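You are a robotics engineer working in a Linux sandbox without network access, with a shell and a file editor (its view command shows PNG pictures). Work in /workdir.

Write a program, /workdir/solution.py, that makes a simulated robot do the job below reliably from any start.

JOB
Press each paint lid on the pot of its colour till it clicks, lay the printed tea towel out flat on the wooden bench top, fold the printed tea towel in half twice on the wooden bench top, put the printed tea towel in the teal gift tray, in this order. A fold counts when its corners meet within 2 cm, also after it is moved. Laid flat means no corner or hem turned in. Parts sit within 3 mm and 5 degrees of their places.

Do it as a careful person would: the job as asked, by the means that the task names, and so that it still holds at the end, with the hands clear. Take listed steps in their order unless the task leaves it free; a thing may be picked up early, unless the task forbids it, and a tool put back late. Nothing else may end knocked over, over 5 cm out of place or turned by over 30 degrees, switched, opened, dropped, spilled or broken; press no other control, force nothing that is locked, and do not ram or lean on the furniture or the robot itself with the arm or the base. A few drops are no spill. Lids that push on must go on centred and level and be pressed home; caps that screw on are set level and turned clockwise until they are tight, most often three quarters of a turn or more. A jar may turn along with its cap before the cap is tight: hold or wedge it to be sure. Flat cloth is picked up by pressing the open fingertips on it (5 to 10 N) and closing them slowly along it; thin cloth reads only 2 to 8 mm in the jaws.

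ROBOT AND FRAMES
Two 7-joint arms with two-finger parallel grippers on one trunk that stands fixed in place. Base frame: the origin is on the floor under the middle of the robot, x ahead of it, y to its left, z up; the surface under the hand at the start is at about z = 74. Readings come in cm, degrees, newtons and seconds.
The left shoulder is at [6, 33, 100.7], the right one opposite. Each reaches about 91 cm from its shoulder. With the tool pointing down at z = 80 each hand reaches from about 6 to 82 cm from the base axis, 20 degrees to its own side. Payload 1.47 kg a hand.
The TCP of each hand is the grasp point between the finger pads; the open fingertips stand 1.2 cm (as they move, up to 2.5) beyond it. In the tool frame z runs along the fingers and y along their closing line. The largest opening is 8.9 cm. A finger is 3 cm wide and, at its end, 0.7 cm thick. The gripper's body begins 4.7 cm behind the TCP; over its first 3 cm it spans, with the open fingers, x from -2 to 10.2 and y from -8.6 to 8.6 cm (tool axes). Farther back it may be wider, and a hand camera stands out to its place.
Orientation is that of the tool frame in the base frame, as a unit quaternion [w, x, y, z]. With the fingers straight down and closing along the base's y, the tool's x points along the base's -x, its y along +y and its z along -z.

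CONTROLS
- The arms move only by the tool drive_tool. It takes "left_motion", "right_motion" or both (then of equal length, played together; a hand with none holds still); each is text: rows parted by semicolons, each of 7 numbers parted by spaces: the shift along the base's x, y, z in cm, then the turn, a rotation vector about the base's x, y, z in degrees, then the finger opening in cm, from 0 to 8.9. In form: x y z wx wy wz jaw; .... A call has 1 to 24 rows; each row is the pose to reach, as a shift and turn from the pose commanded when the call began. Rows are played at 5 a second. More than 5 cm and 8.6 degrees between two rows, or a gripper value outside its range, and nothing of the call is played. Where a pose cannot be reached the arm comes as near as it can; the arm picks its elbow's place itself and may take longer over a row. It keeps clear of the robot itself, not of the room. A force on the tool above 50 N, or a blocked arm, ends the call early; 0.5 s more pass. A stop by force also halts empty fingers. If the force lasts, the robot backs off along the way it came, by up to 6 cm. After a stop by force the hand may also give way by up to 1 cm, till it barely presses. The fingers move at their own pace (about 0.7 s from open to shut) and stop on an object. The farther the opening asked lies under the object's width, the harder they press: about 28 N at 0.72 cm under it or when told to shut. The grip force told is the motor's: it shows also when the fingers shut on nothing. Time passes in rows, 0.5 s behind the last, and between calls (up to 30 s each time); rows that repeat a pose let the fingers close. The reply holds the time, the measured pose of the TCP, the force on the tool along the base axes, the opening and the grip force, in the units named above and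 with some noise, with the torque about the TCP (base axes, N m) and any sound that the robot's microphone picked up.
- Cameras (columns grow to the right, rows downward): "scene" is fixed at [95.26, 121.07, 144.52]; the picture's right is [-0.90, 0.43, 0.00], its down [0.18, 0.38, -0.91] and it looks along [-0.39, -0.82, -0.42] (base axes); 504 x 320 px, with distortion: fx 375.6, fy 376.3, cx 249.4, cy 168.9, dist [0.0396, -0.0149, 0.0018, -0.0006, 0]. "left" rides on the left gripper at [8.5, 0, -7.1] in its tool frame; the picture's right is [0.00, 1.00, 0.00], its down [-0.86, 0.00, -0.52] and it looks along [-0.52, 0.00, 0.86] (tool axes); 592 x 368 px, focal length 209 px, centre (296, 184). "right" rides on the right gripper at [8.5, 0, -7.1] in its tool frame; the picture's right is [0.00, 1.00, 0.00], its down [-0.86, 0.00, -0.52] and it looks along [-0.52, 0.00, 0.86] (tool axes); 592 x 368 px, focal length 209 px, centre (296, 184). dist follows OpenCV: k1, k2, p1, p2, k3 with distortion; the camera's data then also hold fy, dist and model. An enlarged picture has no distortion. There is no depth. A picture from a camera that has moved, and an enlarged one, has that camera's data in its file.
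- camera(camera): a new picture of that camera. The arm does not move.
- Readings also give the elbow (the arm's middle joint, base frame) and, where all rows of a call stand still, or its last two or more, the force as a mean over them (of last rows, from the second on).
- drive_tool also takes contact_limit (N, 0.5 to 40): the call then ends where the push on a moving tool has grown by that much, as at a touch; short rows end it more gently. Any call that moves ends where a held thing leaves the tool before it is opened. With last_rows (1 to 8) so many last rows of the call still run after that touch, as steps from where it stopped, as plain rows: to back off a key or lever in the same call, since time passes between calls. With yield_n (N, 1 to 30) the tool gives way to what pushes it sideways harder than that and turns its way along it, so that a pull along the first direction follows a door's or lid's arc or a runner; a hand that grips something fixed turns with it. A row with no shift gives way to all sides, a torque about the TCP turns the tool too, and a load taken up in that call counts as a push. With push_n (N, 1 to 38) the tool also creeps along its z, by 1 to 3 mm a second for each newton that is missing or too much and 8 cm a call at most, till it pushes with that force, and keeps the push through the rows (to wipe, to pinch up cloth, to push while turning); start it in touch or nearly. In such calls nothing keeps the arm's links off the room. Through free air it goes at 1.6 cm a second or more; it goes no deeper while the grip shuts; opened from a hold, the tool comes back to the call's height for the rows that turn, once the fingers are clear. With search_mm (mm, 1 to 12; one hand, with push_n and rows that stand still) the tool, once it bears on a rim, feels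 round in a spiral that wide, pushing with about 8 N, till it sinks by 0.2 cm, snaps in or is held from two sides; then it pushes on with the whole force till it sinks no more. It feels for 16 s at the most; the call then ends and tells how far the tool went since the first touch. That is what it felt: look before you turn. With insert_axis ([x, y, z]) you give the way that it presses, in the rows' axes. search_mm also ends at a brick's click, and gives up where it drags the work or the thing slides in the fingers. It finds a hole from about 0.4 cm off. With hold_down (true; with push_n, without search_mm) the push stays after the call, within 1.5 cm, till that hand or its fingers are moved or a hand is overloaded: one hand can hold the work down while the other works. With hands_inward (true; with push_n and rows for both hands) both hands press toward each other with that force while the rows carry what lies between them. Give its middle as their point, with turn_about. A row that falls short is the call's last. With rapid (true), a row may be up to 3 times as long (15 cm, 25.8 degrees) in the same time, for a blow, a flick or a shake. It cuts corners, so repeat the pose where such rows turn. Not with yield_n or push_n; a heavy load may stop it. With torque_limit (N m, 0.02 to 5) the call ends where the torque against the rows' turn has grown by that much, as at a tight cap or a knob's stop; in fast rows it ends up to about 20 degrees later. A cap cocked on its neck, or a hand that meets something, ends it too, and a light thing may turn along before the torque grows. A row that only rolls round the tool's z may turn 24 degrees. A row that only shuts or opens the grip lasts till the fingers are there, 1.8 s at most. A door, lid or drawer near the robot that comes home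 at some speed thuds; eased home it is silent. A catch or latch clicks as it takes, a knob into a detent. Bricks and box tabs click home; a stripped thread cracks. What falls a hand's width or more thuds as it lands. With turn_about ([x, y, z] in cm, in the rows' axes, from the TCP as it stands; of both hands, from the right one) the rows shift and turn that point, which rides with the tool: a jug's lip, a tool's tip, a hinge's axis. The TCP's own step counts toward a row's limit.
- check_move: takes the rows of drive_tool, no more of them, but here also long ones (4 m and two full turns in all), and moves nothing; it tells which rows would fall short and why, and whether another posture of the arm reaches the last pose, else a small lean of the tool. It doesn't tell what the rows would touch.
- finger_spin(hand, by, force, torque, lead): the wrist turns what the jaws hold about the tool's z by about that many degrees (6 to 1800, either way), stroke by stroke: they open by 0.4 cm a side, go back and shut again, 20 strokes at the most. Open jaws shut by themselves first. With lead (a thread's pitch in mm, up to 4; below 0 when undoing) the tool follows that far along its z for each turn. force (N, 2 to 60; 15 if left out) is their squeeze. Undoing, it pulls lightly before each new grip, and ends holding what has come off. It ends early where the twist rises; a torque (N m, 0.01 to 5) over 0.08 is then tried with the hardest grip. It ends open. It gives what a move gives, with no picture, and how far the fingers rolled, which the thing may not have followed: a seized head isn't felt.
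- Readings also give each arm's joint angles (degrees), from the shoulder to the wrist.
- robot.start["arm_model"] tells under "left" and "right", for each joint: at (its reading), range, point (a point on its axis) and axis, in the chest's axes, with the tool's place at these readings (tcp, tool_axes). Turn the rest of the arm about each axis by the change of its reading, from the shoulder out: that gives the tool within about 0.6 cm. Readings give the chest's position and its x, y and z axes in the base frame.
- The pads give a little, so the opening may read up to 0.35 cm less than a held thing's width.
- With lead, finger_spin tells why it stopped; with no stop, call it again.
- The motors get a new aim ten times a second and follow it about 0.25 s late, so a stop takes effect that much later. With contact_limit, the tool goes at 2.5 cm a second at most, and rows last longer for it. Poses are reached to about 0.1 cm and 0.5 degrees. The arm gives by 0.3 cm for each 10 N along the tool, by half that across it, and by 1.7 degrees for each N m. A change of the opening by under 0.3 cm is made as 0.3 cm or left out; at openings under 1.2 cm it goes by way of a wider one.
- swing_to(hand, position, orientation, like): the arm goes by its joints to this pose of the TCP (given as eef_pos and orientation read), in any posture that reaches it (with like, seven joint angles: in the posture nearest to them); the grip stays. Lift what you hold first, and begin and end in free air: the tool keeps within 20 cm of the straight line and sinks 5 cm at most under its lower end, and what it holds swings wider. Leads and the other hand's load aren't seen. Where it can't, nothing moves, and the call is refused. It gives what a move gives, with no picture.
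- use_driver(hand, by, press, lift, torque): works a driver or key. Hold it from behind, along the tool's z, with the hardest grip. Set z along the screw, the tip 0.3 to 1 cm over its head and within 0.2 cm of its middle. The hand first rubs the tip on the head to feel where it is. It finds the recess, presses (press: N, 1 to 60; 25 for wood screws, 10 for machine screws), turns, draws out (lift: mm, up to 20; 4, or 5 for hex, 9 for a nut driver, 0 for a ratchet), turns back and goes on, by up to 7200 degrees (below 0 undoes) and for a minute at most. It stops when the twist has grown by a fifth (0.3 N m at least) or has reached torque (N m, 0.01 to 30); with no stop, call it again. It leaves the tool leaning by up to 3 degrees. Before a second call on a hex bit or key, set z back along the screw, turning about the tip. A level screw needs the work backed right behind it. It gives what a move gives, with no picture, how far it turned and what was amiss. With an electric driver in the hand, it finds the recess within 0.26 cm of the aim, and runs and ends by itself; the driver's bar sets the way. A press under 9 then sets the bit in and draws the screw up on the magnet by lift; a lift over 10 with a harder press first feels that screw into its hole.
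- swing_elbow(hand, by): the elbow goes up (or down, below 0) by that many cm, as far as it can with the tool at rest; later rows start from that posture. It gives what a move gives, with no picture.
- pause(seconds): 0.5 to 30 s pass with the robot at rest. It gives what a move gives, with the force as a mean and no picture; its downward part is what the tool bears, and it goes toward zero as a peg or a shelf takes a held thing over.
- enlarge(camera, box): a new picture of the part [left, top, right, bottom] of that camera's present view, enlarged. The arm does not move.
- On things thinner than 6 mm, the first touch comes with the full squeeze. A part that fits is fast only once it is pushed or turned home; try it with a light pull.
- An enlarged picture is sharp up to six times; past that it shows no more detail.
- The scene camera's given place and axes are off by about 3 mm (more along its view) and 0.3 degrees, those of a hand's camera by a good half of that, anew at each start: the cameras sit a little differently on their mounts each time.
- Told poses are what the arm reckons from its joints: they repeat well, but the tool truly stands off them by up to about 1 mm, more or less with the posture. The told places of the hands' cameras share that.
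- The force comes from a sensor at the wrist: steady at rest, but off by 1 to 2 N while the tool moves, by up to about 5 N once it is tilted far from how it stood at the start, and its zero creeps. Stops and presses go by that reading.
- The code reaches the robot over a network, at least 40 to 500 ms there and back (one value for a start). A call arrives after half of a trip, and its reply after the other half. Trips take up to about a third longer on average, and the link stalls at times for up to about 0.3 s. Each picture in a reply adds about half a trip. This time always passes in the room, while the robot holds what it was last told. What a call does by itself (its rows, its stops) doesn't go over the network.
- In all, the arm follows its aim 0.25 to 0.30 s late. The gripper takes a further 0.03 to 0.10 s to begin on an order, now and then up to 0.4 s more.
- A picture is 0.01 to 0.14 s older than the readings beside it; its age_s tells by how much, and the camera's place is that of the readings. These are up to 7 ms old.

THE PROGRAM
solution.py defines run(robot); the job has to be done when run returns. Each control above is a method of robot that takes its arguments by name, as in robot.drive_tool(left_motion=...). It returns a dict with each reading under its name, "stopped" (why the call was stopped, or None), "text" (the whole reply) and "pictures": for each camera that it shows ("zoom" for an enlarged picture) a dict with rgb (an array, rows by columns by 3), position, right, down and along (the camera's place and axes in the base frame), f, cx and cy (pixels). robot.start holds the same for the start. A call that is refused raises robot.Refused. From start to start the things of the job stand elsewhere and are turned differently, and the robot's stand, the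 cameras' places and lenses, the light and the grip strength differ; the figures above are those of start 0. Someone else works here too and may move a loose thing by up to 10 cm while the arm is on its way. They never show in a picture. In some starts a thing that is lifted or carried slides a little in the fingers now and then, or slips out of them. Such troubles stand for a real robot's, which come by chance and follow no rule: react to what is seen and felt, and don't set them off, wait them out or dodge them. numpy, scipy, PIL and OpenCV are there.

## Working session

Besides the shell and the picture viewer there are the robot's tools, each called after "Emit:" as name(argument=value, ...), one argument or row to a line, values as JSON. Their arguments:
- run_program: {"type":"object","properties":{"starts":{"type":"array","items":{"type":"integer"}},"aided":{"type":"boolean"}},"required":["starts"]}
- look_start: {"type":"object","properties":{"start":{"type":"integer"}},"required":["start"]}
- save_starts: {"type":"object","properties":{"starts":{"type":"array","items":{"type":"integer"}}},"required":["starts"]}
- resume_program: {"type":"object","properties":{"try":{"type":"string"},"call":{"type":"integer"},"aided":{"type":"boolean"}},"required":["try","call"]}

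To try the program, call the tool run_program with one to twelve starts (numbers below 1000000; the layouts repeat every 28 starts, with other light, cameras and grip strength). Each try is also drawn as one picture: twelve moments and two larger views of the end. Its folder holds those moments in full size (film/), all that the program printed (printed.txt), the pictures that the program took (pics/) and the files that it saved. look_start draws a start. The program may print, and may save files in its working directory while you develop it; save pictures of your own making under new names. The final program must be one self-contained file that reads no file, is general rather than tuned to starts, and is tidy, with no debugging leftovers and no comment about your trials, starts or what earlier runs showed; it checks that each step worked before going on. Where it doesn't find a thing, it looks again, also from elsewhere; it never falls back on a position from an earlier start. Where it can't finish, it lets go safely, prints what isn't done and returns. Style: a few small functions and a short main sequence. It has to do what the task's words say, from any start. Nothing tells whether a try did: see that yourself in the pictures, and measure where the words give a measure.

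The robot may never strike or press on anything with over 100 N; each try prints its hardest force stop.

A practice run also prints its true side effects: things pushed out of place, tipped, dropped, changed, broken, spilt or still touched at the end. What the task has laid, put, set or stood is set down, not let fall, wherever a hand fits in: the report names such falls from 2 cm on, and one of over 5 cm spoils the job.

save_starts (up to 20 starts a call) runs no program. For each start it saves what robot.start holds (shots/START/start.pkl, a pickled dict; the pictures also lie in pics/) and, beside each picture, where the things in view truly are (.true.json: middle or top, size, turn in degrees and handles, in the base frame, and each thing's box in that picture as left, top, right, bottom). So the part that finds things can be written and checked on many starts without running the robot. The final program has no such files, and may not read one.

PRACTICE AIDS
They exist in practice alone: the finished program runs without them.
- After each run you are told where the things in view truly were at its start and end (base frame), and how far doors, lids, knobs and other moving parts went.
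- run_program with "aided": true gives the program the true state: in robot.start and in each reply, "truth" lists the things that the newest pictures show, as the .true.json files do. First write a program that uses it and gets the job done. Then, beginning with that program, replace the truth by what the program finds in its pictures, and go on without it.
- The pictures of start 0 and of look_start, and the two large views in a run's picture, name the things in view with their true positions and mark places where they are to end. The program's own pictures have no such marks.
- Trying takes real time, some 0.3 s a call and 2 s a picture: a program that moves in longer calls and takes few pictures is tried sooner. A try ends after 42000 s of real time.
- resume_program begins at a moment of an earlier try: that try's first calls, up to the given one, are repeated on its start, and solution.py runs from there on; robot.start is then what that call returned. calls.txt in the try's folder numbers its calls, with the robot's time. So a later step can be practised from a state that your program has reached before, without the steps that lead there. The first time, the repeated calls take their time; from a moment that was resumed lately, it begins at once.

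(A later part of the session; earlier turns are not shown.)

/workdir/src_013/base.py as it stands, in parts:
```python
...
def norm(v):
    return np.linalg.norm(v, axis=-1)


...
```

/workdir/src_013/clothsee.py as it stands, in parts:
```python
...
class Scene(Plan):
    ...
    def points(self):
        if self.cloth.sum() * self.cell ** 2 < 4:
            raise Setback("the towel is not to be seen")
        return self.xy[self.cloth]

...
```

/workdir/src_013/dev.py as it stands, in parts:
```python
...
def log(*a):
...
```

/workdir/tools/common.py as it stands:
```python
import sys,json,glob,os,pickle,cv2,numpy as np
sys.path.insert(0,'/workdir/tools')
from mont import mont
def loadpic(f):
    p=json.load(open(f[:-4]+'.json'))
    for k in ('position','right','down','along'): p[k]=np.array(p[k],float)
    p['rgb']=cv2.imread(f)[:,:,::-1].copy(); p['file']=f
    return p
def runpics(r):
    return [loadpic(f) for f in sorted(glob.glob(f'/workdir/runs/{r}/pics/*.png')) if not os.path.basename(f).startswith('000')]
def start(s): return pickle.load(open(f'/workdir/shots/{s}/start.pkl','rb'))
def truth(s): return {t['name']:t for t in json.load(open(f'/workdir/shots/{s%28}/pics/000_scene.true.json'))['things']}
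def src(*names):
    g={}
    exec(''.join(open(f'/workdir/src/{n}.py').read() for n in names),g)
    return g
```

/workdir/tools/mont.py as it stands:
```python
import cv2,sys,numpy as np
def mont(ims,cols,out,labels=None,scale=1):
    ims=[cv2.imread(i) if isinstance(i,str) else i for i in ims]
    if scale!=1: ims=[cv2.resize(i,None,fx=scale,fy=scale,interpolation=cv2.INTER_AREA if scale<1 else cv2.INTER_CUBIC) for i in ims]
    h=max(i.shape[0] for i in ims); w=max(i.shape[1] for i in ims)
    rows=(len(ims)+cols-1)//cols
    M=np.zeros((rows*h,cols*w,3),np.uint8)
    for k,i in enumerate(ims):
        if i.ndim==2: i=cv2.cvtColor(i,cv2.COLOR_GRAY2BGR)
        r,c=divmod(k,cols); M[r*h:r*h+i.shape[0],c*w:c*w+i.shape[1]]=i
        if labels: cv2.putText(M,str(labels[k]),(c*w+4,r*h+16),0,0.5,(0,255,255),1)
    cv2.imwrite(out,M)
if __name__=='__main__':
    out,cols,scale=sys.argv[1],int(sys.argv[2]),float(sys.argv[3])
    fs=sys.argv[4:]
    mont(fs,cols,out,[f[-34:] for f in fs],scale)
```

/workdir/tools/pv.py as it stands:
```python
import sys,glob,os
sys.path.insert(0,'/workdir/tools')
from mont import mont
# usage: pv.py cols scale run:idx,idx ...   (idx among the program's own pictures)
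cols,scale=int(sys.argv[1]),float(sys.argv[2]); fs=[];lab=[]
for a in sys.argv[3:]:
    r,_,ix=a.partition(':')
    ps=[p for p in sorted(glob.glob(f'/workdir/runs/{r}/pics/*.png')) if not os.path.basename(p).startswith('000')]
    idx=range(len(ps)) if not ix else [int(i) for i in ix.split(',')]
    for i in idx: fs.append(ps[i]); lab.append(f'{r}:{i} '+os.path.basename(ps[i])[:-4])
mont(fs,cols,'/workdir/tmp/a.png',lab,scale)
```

```bash
cd /workdir && grep -v "^#\|TRAYSEEN\|PRESS\|^ " runs/019_start24/log.txt | cut -c1-260; grep PIC runs/019_start24/log.txt | cut -d' ' -f4,5,6 | tr '\n' ';'
```

```text
X STARS [50.9, 4.91] [51.28, -24.57] [50.46, -10.08] (74.7 -27.9 1.5) (74.5 6.6 1.6) (26.7 7.0 1.1) (26.9 -27.1 1.1) max 59.3 top 1.6
X HELD True 32.54 [0.23, 0.23]
X HANG (19.0 -29.6 -5.4) (19.3 5.5 -5.8) (16.4 6.3 -5.4) (17.3 -27.6 -5.7) max 36.0 top 18.4
X VIEW_t1 (26.4 -29.6 0.1) (25.6 5.6 0.1) (26.4 6.2 0.8) (26.7 -27.7 1.3) max 35.8 top 1.6
X BITE [48.4, -11.31] -10.94 (26.4 -29.6 0.1) (25.6 5.6 0.1) (26.4 6.2 0.8) (26.7 -27.7 1.3) max 35.8 top 1.6
X BITE [28.3, -11.62] -10.94 (29.7 -29.4 0.1) (28.4 4.9 0.1) (29.2 5.5 0.8) (29.7 -27.5 1.2) max 34.9 top 5.0
Z_t2 0.36 0.43
X HELD2 True 21 [0.36, 0.43] (27.2 -25.8 0.1) (26.7 1.9 0.1) (27.1 2.4 0.8) (27.6 -23.9 1.3) max 28.2 top 5.0
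X UP2 (27.4 -10.0 2.6) (28.4 -10.9 2.0) (27.7 -8.9 2.8) (27.5 -11.7 4.9) max 3.5 top 19.9
X HANG2 (18.0 -15.2 -4.7) (18.7 -14.1 -5.1) (16.6 -15.3 -4.3) (19.8 -14.6 -2.4) max 3.8 top 12.8
X DOWN2 (26.9 -15.9 0.1) (26.3 -15.1 0.1) (26.8 -16.2 1.0) (28.9 -15.5 0.1) max 2.6 top 3.9
X VIEW_t2 (26.8 -15.9 0.1) (26.2 -15.1 0.2) (26.7 -16.2 1.1) (28.8 -15.5 0.1) max 2.6 top 3.8
Z_open 4.39 4.36
Z_t3 0.59 0.36
X HELD3 True 17.06 [0.59, 0.36] (26.9 -16.4 0.1) (26.4 -15.7 0.2) (26.9 -16.7 1.1) (28.9 -16.0 0.1) max 2.5 top 5.2
X HANG3 (24.8 16.5 0.7) (25.5 17.5 0.5) (23.8 16.0 1.1) (26.4 17.8 2.4) max 3.4 top 18.5
X DOWN3 (26.5 15.8 0.8) (25.4 17.1 0.6) (26.1 15.4 1.2) (29.9 16.6 0.5) max 4.5 top 4.4
X END (26.5 15.7 0.8) (25.4 17.1 0.6) (26.1 15.3 1.2) (29.9 16.6 0.5) max 4.5 top 4.3
0 left [[74.7,;1 left [[74.7,;2 right [[74.7,;3 left [[74.7,;4 right [[74.7,;5 left [[19.0,;6 left [[26.4,;7 right [[26.4,;8 left [[26.4,;9 right [[29.7,;10 left [166,;11 right [166,;12 scene [150,;13 left [[18.0,;14 left [[26.9,;15 right [[26.8,;16 left [[26.8,;17 right [[26.8,;18 left [166,;19 right [166,;20 left [166,;21 right [166,;22 left [[24.8,;23 left [[26.5,;24 left [[26.5,;
```

```bash
cd /workdir; python tools/pv.py 3 1 019_start24:9,10,12,14,15,20,22,23,24
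```

```text
(no output)
```

View /workdir/tmp/a.png

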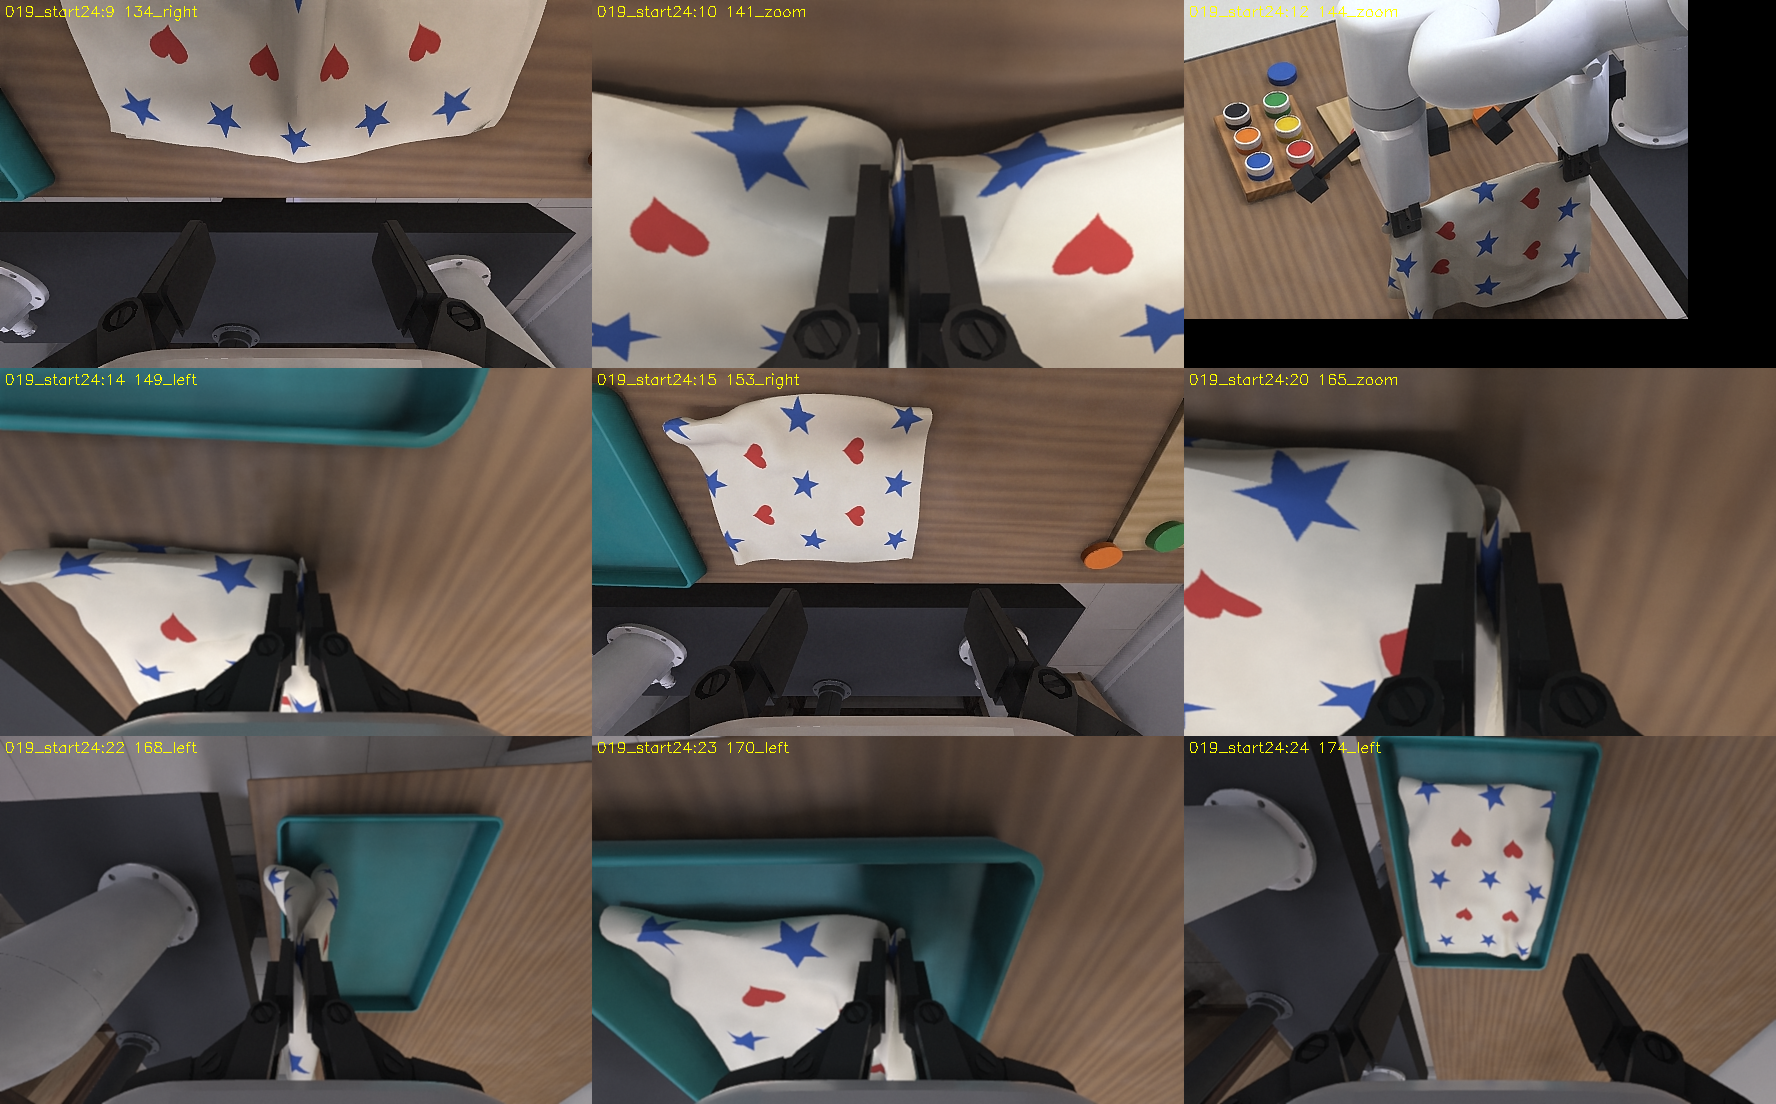

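```bash
cd /workdir && cat > tmp/t21.py <<'EOF'
import sys,re,ast; sys.path.insert(0,'/workdir/tools')
from common import *
for f in sorted(glob.glob('/workdir/runs/013_*/log.txt')):
    out=[]; first=True
    for l in open(f):
        if l.startswith('TAUT'): first=True
        if l.startswith('HANG'):
            c=np.array(ast.literal_eval(re.search(r'\[\[.*\]\]',l).group(0)))
            c=c[np.argsort(c[:,2])]; lo=c[:2][np.argsort(c[:2,1])]; hi=c[2:][np.argsort(c[2:,1])]
            e=lo[1]-lo[0]; 
            out.append("%s d%.1f tilt%.1f len%.1f"%('*' if first else '',hi[:,1].mean()-lo[:,1].mean(),e[2],np.linalg.norm(e))); first=False
    print(f.split('/')[3][4:],' |'.join(out))
g=src('base','geom','clothsee')
for r,i in (('014_start24',2),):
    s=g['Scene'](runpics(r)[i],74.13,((22,-40),(90,15)),0.1)
    print(np.round(sorted(s.stars.tolist(),key=lambda p:(round((p[0]-29)/10.6),p[1])),1).tolist())
    print(np.round(sorted(s.hearts.tolist(),key=lambda p:(round((p[0]-34)/10.6),p[1])),1).tolist())
for i in (3,4):
    s=g['Scene'](runpics('014_start24')[i],74.13,((45,-32),(57,12)),0.1); print(np.round(s.stars,2).tolist(), s.points()[:,1].min(), s.points()[:,1].max())
EOF
python tmp/t21.py
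```

```text
start1 * d-1.2 tilt1.1 len40.6 |* d-1.6 tilt-0.7 len32.7 | d1.4 tilt-0.1 len34.6 |* d-1.0 tilt11.1 len20.1
start13 * d-1.7 tilt9.3 len23.8 | d-2.7 tilt0.3 len34.2
start18 * d1.6 tilt0.8 len33.0 | d0.3 tilt0.4 len32.5 |* d6.2 tilt10.7 len12.8 |* d0.9 tilt12.0 len19.5 |* d-2.9 tilt8.8 len32.0 | d-0.6 tilt-0.7 len33.7
start2 * d1.5 tilt5.2 len30.6 | d-1.0 tilt-0.2 len31.2 | d1.0 tilt-0.1 len34.7 |* d-0.7 tilt8.9 len25.0 |* d0.1 tilt6.3 len33.3 | d1.8 tilt-2.3 len33.7
start20 * d3.3 tilt2.2 len41.5 |* d0.1 tilt9.6 len25.0 | d-3.1 tilt0.0 len34.2
start24 * d-0.2 tilt0.6 len33.7 | d-1.2 tilt-0.2 len33.7
start25 * d-1.2 tilt1.0 len33.7
start27 * d1.2 tilt-0.1 len33.6 | d-1.7 tilt0.3 len34.3 | d2.2 tilt-0.3 len34.7
start32 
start4 * d-0.4 tilt0.0 len33.3 | d-0.4 tilt0.0 len33.9 | d-1.0 tilt0.9 len35.0
start53 * d0.7 tilt18.1 len30.8 |* d4.5 tilt8.2 len31.3 |* d2.2 tilt11.4 len40.7 |* d-2.2 tilt2.9 len42.9 |* d-2.1 tilt-0.2 len32.8
start7 * d0.1 tilt-0.3 len34.1 | d0.6 tilt-0.2 len33.4 | d-1.4 tilt0.7 len34.4
[[28.9, -24.4], [28.6, -17.5], [27.8, -9.8], [28.5, -2.8], [28.6, 4.5], [40.0, -24.1], [39.6, -16.9], [38.7, -9.6], [39.6, -2.7], [39.7, 4.6], [51.2, -24.5], [50.4, -17.1], [50.5, -10.1], [50.4, -2.5], [50.8, 4.9], [62.3, -24.3], [61.5, -17.3], [61.4, -10.4], [61.3, -3.5], [62.4, 3.7], [73.6, -24.5], [72.4, -17.6], [72.4, -10.9], [72.6, -3.7], [73.6, 3.5]]
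[[34.1, -20.9], [33.3, -13.8], [33.3, -6.5], [33.6, 1.1], [44.7, -20.3], [44.3, -12.8], [44.3, -5.8], [45.2, 1.3], [55.6, -20.5], [55.5, -13.9], [55.7, -6.9], [56.1, 0.4], [67.4, -21.8], [66.5, -14.4], [66.6, -7.1], [67.2, 0.0]]
[[50.45, -2.6], [50.62, -9.93], [50.51, -16.97], [50.89, 4.89], [51.39, -24.36]] -27.89999999999994 8.400000000000574
[[50.45, -17.03], [50.3, -2.25], [50.5, -10.04], [51.27, -24.55], [50.85, 5.19]] -27.89999999999994 9.000000000000583
```

```bash
cd /workdir
cat src/dry.py tmp/t6.py; grep -h "would meet\|meet the" runs/013*/log.txt | cut -c1-330 | head -8
```

```text
TOP = 76.5
W = {}
_log = log
_init = Plan.__init__
Bot.width = lambda self, h: 0.2
zoom = lambda *a: None


def fake_look(self, cam, box=None):
    if cam == "scene":
        return None
    p = self.pose(cam); R = rotation(p)
    return dict(position=tcp(p) + R.apply([8.5, 0, -7.1]), right=R.apply([0, 1, 0]), down=R.apply([-.856, 0, -.517]), along=R.apply([-.517, 0, .856]), f=209, cx=296, cy=184, rgb=np.zeros((240, 592, 3), np.uint8))


Bot.look = fake_look


def paint(self, pic, z, low, high, cell):
    _init(self, pic, z, low, high, cell)
    xy = self.xy; rgb = self.rgb
    rgb[:] = 60
    rgb[xy[..., 0] > W["xn"]] = (140, 110, 88)
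    rgb[(abs(xy - W["tray"]) < TRAY_SIZE / 2).all(-1)] = (20, 130, 140)
    o, u, v, a, b = W["towel"]
    q = (xy - o) @ np.array([u, v]).T
    m = (q > 0).all(-1) & (q < (a, b)).all(-1)
    rgb[m] = 235
    rgb[m & (norm((q - STARS[0] + (5.33, 3.5)) % (10.67, 7) - (5.33, 3.5)) < 1.2)] = (50, 80, 190)
    rgb[m & (norm((q - HEARTS[0] + (5.33, 3.5)) % (10.67, 7) - (5.33, 3.5)) < 1.2) & (q[..., 1] > 3) & (q[..., 1] < 32)] = (200, 50, 50)
    rgb[~self.seen] = 0


Plan.__init__ = paint


def log(*a):
    _log(*a)
    b = W.get("bench"); k = str(a[0])
    if k.startswith("#") and b:
        _log("    elbows", b.bot.state["left_elbow"], b.bot.state["right_elbow"], b.bot.state["left_joint angles"], b.bot.state["right_joint angles"])
    if k == "PRESS":
        W["n"] += 1
        if W["n"] == 1:
            W["towel"] = vec(b.edge + 24, b.lane + 2), toward(25), toward(115), 33, 14
        if W["n"] == 2:
            W["towel"] = vec(b.edge + 16, b.lane - 5), toward(-20), toward(70), 33, 14
        if W["n"] == 3:
            s = 1 if START % 2 else -1
            W["towel"] = vec(b.edge + 7, min(b.lane + 10, 0) - 4), toward(-20 - 36 * s), toward(-20 + 54 * s), 30, 20
        if W["n"] == 4:
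            W["towel"] = vec(max(b.edge + 4, 29) + 27, b.lane + 2), toward(234), toward(144), 30, 30
        if W["n"] == 5:
            W["towel"] = vec(max(b.edge + 4, 27), b.lane - 17.5), X, Y, 40, 35
        if W["n"] == 6:
            W["towel"] = vec(max(b.edge + 3, 26), b.lane - 17.5), X, Y, 48, 35
        if W["n"] == 7:
            W["towel"] = vec(max(b.edge + 3, 32), b.lane - 17.5), X, Y, 24, 35
        if W["n"] == 8:
            W["towel"] = vec(max(b.edge + 3, 32), max(b.lane - 17.5, -max(17, 37 - b.tray[1]))), X, Y, 24, 17.5
            Scene.covers = lambda *a: False


def run(robot):
    try:
        bot = Bot(Spy(robot))
        W.update(xn=TRUTH["wooden bench top"]["top"][0] - 40, tray=vec(*TRUTH["towel tray"]["top"][:2]), n=0)
        W["towel"] = vec(*TRUTH["printed tea towel"]["centre"][:2]) - (10, 7), X, Y, 20, 14
        W["bench"] = bench = Bench(bot)
        log("BENCH", bench.edge, bench.lane, bench.tray, bench.tray_way)
        bot.go("right", pose((38, -46), 114, 340), pose((58, bench.lane - 36), 85, 180))
        pack_towel(bot, bench)
        log("DONE")
    except Exception:
        log(_tb.format_exc())

wood_colour = lambda pic: (np.log(145 / 93), np.log(93))
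import sys; sys.path.insert(0,'tools')
from fake import *
g={}; exec(open('solution.py').read(),g)
g['run'](Fake(int(sys.argv[1])))
#213 [3649] t=379.4  l n=5 [57.78, -18.25, 83.15, 179.19, 11.51, 3.82] F[3.0, -1.6, -0.6] w4.85 j7=48 | r n=5 [39.34, -18.29, 82.1, 177.82, 0.81, 6.52] F[-3.1, 1.4, -0.1] w4.80 j7=15 |   ['left hand out of reach, approached as far as the arm can: row 2 (row 2: the arm would meet the other arm; short by 1.3 cm and 5.0 degrees)', 
#202 [2449] t=353.8  l n=5 [55.33, -21.88, 83.81, 172.62, 10.94, -1.63] F[2.3, 27.6, 5.8] w5.81 j7=58 | r n=5 [37.11, -20.9, 82.42, 169.89, -0.4, 4.64] F[-2.5, -27.0, -5.5] w5.81 j7=34 |   ['left hand out of reach, approached as far as the arm can: row 1 (row 1: the arm would meet the other arm; short by 0.4 cm and 1.0 degrees)'
#39 [1050] t=100.7  r n=17 [43.74, -2.25, 85.86, 175.99, 0.99, -1.07] F[13.9, -8.3, 7.6] w4.05 j7=51 |   ['right hand out of reach, approached as far as the arm can: row 12 (row 12: the arm would meet the other arm; short by 2.1 cm and 7.0 degrees)']
#40 [1065] t=101.8  l n=3 [32.23, 1.78, 78.54, 181.6, -0.11, -0.46] F[-13.2, 9.2, -7.2] w0.27 j7=60 | r n=3 [43.61, -2.29, 86.55, 175.87, 0.99, -1.07] F[13.2, -9.2, 6.7] w4.05 j7=50 |   ['left hand out of reach, approached as far as the arm can: row 1 (row 1: the arm would meet the other arm; short by 2.6 cm and 0.0 degrees)']
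#41 [1090] t=104.2  l n=12 [33.12, 1.14, 80.12, 182.75, 0.12, -0.34] F[-0.5, 1.8, -0.7] w0.27 j7=59 | r n=12 [42.05, -3.28, 88.32, 170.13, 0.36, -1.18] F[0.3, -1.5, 0.7] w4.16 j7=87 |   ['left hand out of reach, approached as far as the arm can: row 1 (row 1: the arm would meet the other arm; short by 2.1 cm and 5.0 degrees)']
#70 [1728] t=177.8  l n=3 [30.4, 0.69, 76.23, 180.12, -13.44, -0.59] F[0.0, -0.1, -1.2] w0.24 j7=61 | r n=3 [45.34, 0.52, 78.15, 185.96, -0.71, 0.42] F[0.2, -0.2, 0.3] w4.21 j7=60 |  stopped in row 2 (left hand): the arm was blocked (arm near the other arm); the commanded pose is now the measured one ['left hand out of reach, ap
#101 [2737] t=253.3  l n=3 [32.13, 1.98, 77.77, 180.23, -4.24, 0.34] F[0.7, -0.4, -0.8] w0.27 j7=39 | r n=3 [45.29, 4.12, 82.76, 195.74, 0.95, -1.02] F[0.2, -0.3, 0.2] w4.24 j7=51 |   ['left hand out of reach, approached as far as the arm can: row 1 (row 1: the arm would meet the other arm; short by 2.9 cm and 0.0 degrees)', 'th
#102 [2763] t=254.4  l n=14 [32.08, 2.03, 78.25, 181.15, -4.25, 0.3] F[0.4, -0.3, -0.9] w0.27 j7=41 | r n=14 [44.68, 2.34, 85.01, 188.26, 0.86, -0.74] F[0.2, 0.2, 0.6] w4.24 j7=55 |   ['left hand out of reach, approached as far as the arm can: row 1 (row 1: the arm would meet the other arm; short by 2.2 cm and 5.0 degrees)', 'ha
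```

```bash
cd /workdir; ls; wc -l src/*.py; cat tools/mk.sh
```

```text
pics
runs
shots
solution.py
src
src_012
src_013
start0
tmp
tools
   167 src/base.py
   408 src/cloth.py
   118 src/clothsee.py
    61 src/dev.py
    19 src/devcloth.py
    79 src/dry.py
    17 src/e1.py
    57 src/e10.py
   115 src/e11.py
   114 src/e12.py
   119 src/e13.py
   152 src/e14.py
   121 src/e15.py
    18 src/e2.py
   132 src/e3.py
   167 src/e4.py
   107 src/e5.py
    22 src/e6.py
    26 src/e7.py
   289 src/e8.py
    38 src/e9.py
    58 src/geom.py
   163 src/lids.py
    92 src/lidsee.py
  2659 total
#!/bin/sh
cd /workdir/src && cat base.py geom.py dev.py lidsee.py lids.py clothsee.py devcloth.py cloth.py $1.py > ../solution.py
```

```bash
cd /workdir; cat src/base.py src/geom.py src/dev.py src/devcloth.py
```

```text
import collections
import contextlib
import itertools

import cv2
import numpy as np
from scipy import ndimage as ndi
from scipy.spatial.transform import Rotation as Rot

HANDS = ("left", "right")
OTHER = {"left": "right", "right": "left"}
SIDE = {"left": 1.0, "right": -1.0}
SHOULDER = {"left": np.array([6.0, 33.0, 100.7]), "right": np.array([6.0, -33.0, 100.7])}
OPEN = 8.9
TOP = 74.0
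TIP = 2.45
DOWN = Rot.from_matrix(np.diag([-1.0, 1.0, -1.0]))


def vec(*a):
    return np.array(a, float)


def norm(v):
    return np.linalg.norm(v, axis=-1)


def unit(v):
    return v / max(norm(v), 1e-9)


def heading(v):
    return np.degrees(np.arctan2(v[1], v[0]))


def toward(angle):
    return vec(np.cos(np.radians(angle)), np.sin(np.radians(angle)))


def nearest_turn(angle, near, period=360):
    return near + (angle - near + period / 2) % period - period / 2


def tip_length(jaw):
    """How far the fingertips stand beyond the TCP at this opening."""
    return np.sqrt(5.5 ** 2 - (jaw / 2 - 0.9) ** 2) - 3.0


def pose(xy, z, yaw=180.0, lean=(0.0, 0.0)):
    """Fingertip place, turn about the tool and the lean of the fingers (degrees toward base x and y)."""
    return vec(xy[0], xy[1], z, yaw, lean[0], lean[1])


def rotation(p):
    return Rot.from_rotvec([p[5], -p[4], 0], degrees=True) * Rot.from_euler("z", p[3], degrees=True) * DOWN


def pointing(p):
    tilt = np.radians(norm(p[4:]))
    return vec(*(unit(p[4:]) * np.sin(tilt)), -np.cos(tilt))


def advance(p, distance):
    return p + vec(*(distance * pointing(p)), 0, 0, 0)


def tcp(p):
    return advance(p, -TIP)[:3]


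def stretch(hand, p):
    """Distance from shoulder to wrist; the straight arm spans 64.9 cm."""
    z = pointing(p)
    v = p[:3] - (24.7 + TIP) * z - SHOULDER[hand]
    return np.hypot(v @ z, norm(v - (v @ z) * z) - 7.6)


def reachable(hand, p, limit=62.5):
    """The pose, leaning toward or away from the shoulder as far as it takes to reach it."""
    p = p.copy()
    out = p[:2] - SHOULDER[hand][:2]
    p[4:] -= unit(out) * max(0, 19 - norm(out) - 0.5 * (p[2] - TOP)) / 0.3
    for _ in range(40):
        if stretch(hand, p) > limit:
            p[4:] += 2 * unit(out)
    return p


class Setback(Exception):
    """A step did not work; the scene has to be looked at again."""


class Bot:
    def __init__(self, robot):
        self.robot = robot
        self.state = robot.start
        self.jaw = {h: min(OPEN, robot.start[h + "_width"]) if robot.start[h + "_finger_force"] < 3 else 0.0 for h in HANDS}

    def pose(self, h):
        w, x, y, z = self.state[h + "_orientation"]
        turn = Rot.from_quat([x, y, z, w])
        z = turn.apply([0, 0, 1])
        lean = unit(z[:2]) * np.degrees(np.arccos(np.clip(-z[2], -1, 1)))
        ahead = (Rot.from_rotvec([lean[1], -lean[0], 0], degrees=True).inv() * turn).apply([-1, 0, 0])
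        tip = vec(*self.state[h + "_eef_pos"]) + TIP * z
        wound = 180 + SIDE[h] * self.state[h + "_joint angles"][6] + heading(tip - SHOULDER[h])
        return pose(tip, tip[2], nearest_turn(heading(ahead), wound), lean)

    def force(self, h):
        return vec(*self.state[h + "_wrist_force"])

    def width(self, h):
        return self.state[h + "_width"]

    def heard(self, *sounds):
        return any(s in line for line in self.state["text"].splitlines() if line.startswith("heard") for s in sounds)

    def play(self, rows, **options):
        text = {h + "_motion": "; ".join(" ".join("%.3f" % v for v in r) for r in rs) for h, rs in rows.items()}
        self.state = self.robot.drive_tool(**text, **options)
        self.jaw.update({h: rs[-1][6] for h, rs in rows.items()})
        return self.state

    def follow(self, paths, jaw=None, step=4.5, turn=8.0, **options):
        """Move the hands together through their lists of poses."""
        dense = {h: [self.pose(h)] for h in paths}
        count = 0
        for goals in zip(*paths.values()):
            legs = {h: (dense[h][-1], g) for h, g in zip(paths, goals)}
            n = int(max(max(norm(b[:3] - a[:3]) / step, norm(tcp(b) - tcp(a)) / 4.7, norm(b[3:] - a[3:]) / turn) for a, b in legs.values())) + 1
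            while max((rotation(a + (b - a) * (i + 1) / n) * rotation(a + (b - a) * i / n).inv()).magnitude() for a, b in legs.values() for i in (0, n - 1)) > np.radians(turn + 0.4):
                n += 1
            for h, (a, b) in legs.items():
                dense[h] += [a + (b - a) * i / n for i in range(1, n + 1)]
            count += n
        jaws = jaw if isinstance(jaw, dict) else dict.fromkeys(paths, jaw)
        for first in range(0, count, 24):
            rows = {}
            for h, ps in dense.items():
                j = self.jaw[h] if jaws.get(h) is None else jaws[h]
                rows[h] = [[*(tcp(p) - tcp(ps[first])), *(rotation(p) * rotation(ps[first]).inv()).as_rotvec(degrees=True), j] for p in ps[first + 1:first + 25]]
            if self.play(rows, **options)["stopped"]:
                break
        return self.state

    def go(self, h, *poses, **kw):
        return self.follow({h: poses}, **kw)

    def settle(self, h, goal):
        for _ in range(4):
            if norm(self.pose(h)[:2] - goal[:2]) > 0.04:
                self.go(h, goal)

    def shift(self, h, by, **kw):
        return self.go(h, self.pose(h) + vec(*by, 0, 0, 0), **kw)

    def fingers(self, hands, *jaws, **options):
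        return self.play({h: [[0, 0, 0, 0, 0, 0, j] for j in jaws] for h in hands}, **options)

    def raise_elbow(self, h):
        with contextlib.suppress(self.robot.Refused):
            self.state = self.robot.swing_elbow(hand=h, by=10)

    def look(self, cam, box=None):
        if box is None:
            return self.robot.camera(camera=cam)["pictures"][cam]
        return self.robot.enlarge(camera=cam, box=[int(round(b)) for b in box])["pictures"]["zoom"]


def project(pic, points):
    d = np.asarray(points, float) - pic["position"]
    depth = np.maximum(d @ pic["along"], 1e-3)
    return np.stack([pic["cx"] + pic["f"] * (d @ pic["right"]) / depth,
                     pic["cy"] + pic["f"] * (d @ pic["down"]) / depth], -1) - 0.5


def locate(pic, pixels, z):
    """Where the rays of these pixels meet the level plane at height z."""
    px = np.asarray(pixels, float) + 0.5
    ray = (pic["along"] + (px[..., :1] - pic["cx"]) / pic["f"] * pic["right"]
           + (px[..., 1:] - pic["cy"]) / pic["f"] * pic["down"])
    return pic["position"] + ray * (z - pic["position"][2]) / np.minimum(ray[..., 2:], -1e-3)


def sample(image, pixels):
    px = np.float32(pixels)
    return cv2.remap(image, px[..., 0], px[..., 1], cv2.INTER_LINEAR)


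def lab(rgb):
    return cv2.cvtColor(np.float32(rgb) / 255, cv2.COLOR_RGB2Lab)


class Plan:
    """A picture redrawn as seen from above on the level z; rows run along x, columns along y."""

    def __init__(self, pic, z, low, high, cell):
        self.low, self.cell = np.asarray(low, float), cell
        x, y = np.meshgrid(*(np.arange(a, b, cell) for a, b in zip(low, high)), indexing="ij")
        self.xy = np.dstack([x, y])
        px = project(pic, np.dstack([x, y, np.full(x.shape, z)]))
        self.rgb = sample(np.float32(pic["rgb"]), px)
        self.seen = sample(np.ones(pic["rgb"].shape[:2], np.float32), px) > 0.99

    def around(self, image, radius):
        """The image's values at this distance from each cell, in 16 directions."""
        shifts = [toward(a) * radius / self.cell for a in np.arange(16) * 22.5]
        return np.array([cv2.warpAffine(image, np.float32([[1, 0, -v], [0, 1, -u]]), image.shape[1::-1]) for u, v in shifts])

    def peaks(self, score, least, apart):
        """Cells where the score peaks, the best one last."""
        top = (score == ndi.maximum_filter(score, int(2 * apart / self.cell))) & (score > least)
        return sorted(zip(*np.nonzero(top)), key=lambda i: score[i])


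def maximise(score, guess, spread, rounds=12, count=300):
    """Cross-entropy search; score rates a whole array of candidates at once."""
    random = np.random.default_rng(0)
    best, cover = np.asarray(guess, float), np.diag(np.square(spread, dtype=float))
    for _ in range(rounds):
        tries = np.vstack([best, random.multivariate_normal(best, cover, count)])
        elite = tries[np.argsort(-score(tries))[:count // 8]]
        cover = 0.3 * cover + 0.7 * np.cov(elite.T)
        best = elite[0]
    return best


import os as _os, time as _time, json as _json, traceback as _tb
try:
    START = int(_os.getcwd().split("start")[-1].split("_")[0])
except ValueError:
    START = -1
TRUTH = {}
CAP = [4800]


def log(*a):
    a = [np.round(x, 2).tolist() if isinstance(x, (np.ndarray, float, np.floating)) else x for x in a]
    if START < 0:
        print(*a)
        return
    with open("log.txt", "a") as f:
        print(*a, file=f)


class Spy:
    """Logs every call."""
    def __init__(self, robot):
        self._r = robot
        self.start = robot.start
        self.n = 0
        self.k = 0
        self.t0 = _time.time()
        TRUTH.update({t["name"]: t for t in robot.start.get("truth", [])})
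        self.Refused = robot.Refused

    def __getattr__(self, name):
        f = getattr(self._r, name)

        def call(**kw):
            if _time.time() - self.t0 > CAP[0]:
                raise TimeoutError("cap")
            try:
                rep = f(**kw)
            except Exception as e:
                log("EXC", name, kw, repr(e))
                raise
            self.n += 1
            TRUTH.update({t["name"]: t for t in rep.get("truth", [])})
            head = "#%d [%.0f]" % (self.n, _time.time() - self.t0)
            if name in ("camera", "enlarge"):
                tw = {t["name"]: t for t in rep.get("truth", [])}.get("printed tea towel", {})
                log(head, "PIC", self.k, *kw.values(), tw.get("own_corners", ""), tw.get("lies_open", ""), tw.get("top_z", ""))
                if "truth" in rep:
                    _json.dump(rep["truth"], open("truth%03d.json" % self.k, "w"))
                self.k += 1
            elif "time_s" in rep:
                b = Bot.__new__(Bot); b.state = rep
                hs = [h for h in HANDS if h + "_motion" in kw or kw.get("hand") == h]
                known = ("eef_pos", "orientation", "wrist_force", "ft_torque", "width", "finger_force", "joint angles", "elbow", "mean force", "joints allow")
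                extra = [l for l in rep["text"].split("\n") if not l.startswith(("chest", "time_s", "stopped")) and not any(k in l.split(":")[0] for k in known)]
                log(head, "t=%.1f" % rep["time_s"], "" if name == "drive_tool" else name,
                    *["%s n=%d %s F%s w%.2f j7=%d |" % (h[0], kw.get(h + "_motion", "").count(";") + 1, np.round(b.pose(h), 2).tolist(), b.force(h).tolist(), b.width(h), rep[h + "_joint angles"][6]) for h in hs],
                    {k: v for k, v in kw.items() if "motion" not in k} or "", (rep["stopped"] or "")[:160], extra or "")
            return rep
        return call


def TW():
    t = TRUTH.get("printed tea towel", {})
    return "TW %s %s top %s" % (t.get("own_corners"), t.get("lies_open"), t.get("top_z"))


def DIST(p):
    return norm(np.array(TRUTH.get("printed tea towel", {}).get("own_corners", [[0, 0, 0]])) - p[:3]).round(1)


def zoom(bot, hands, tag):
    for h in hands:
        bot.look(h, (166, 130, 426, 292))
    log("Z_" + tag, *[bot.width(h) for h in hands])


def GOOD_ENOUGH(turn):
    return turn >= 3 and TRUTH.get("printed tea towel", {}).get("lies_open", 0) >= 0.93
```

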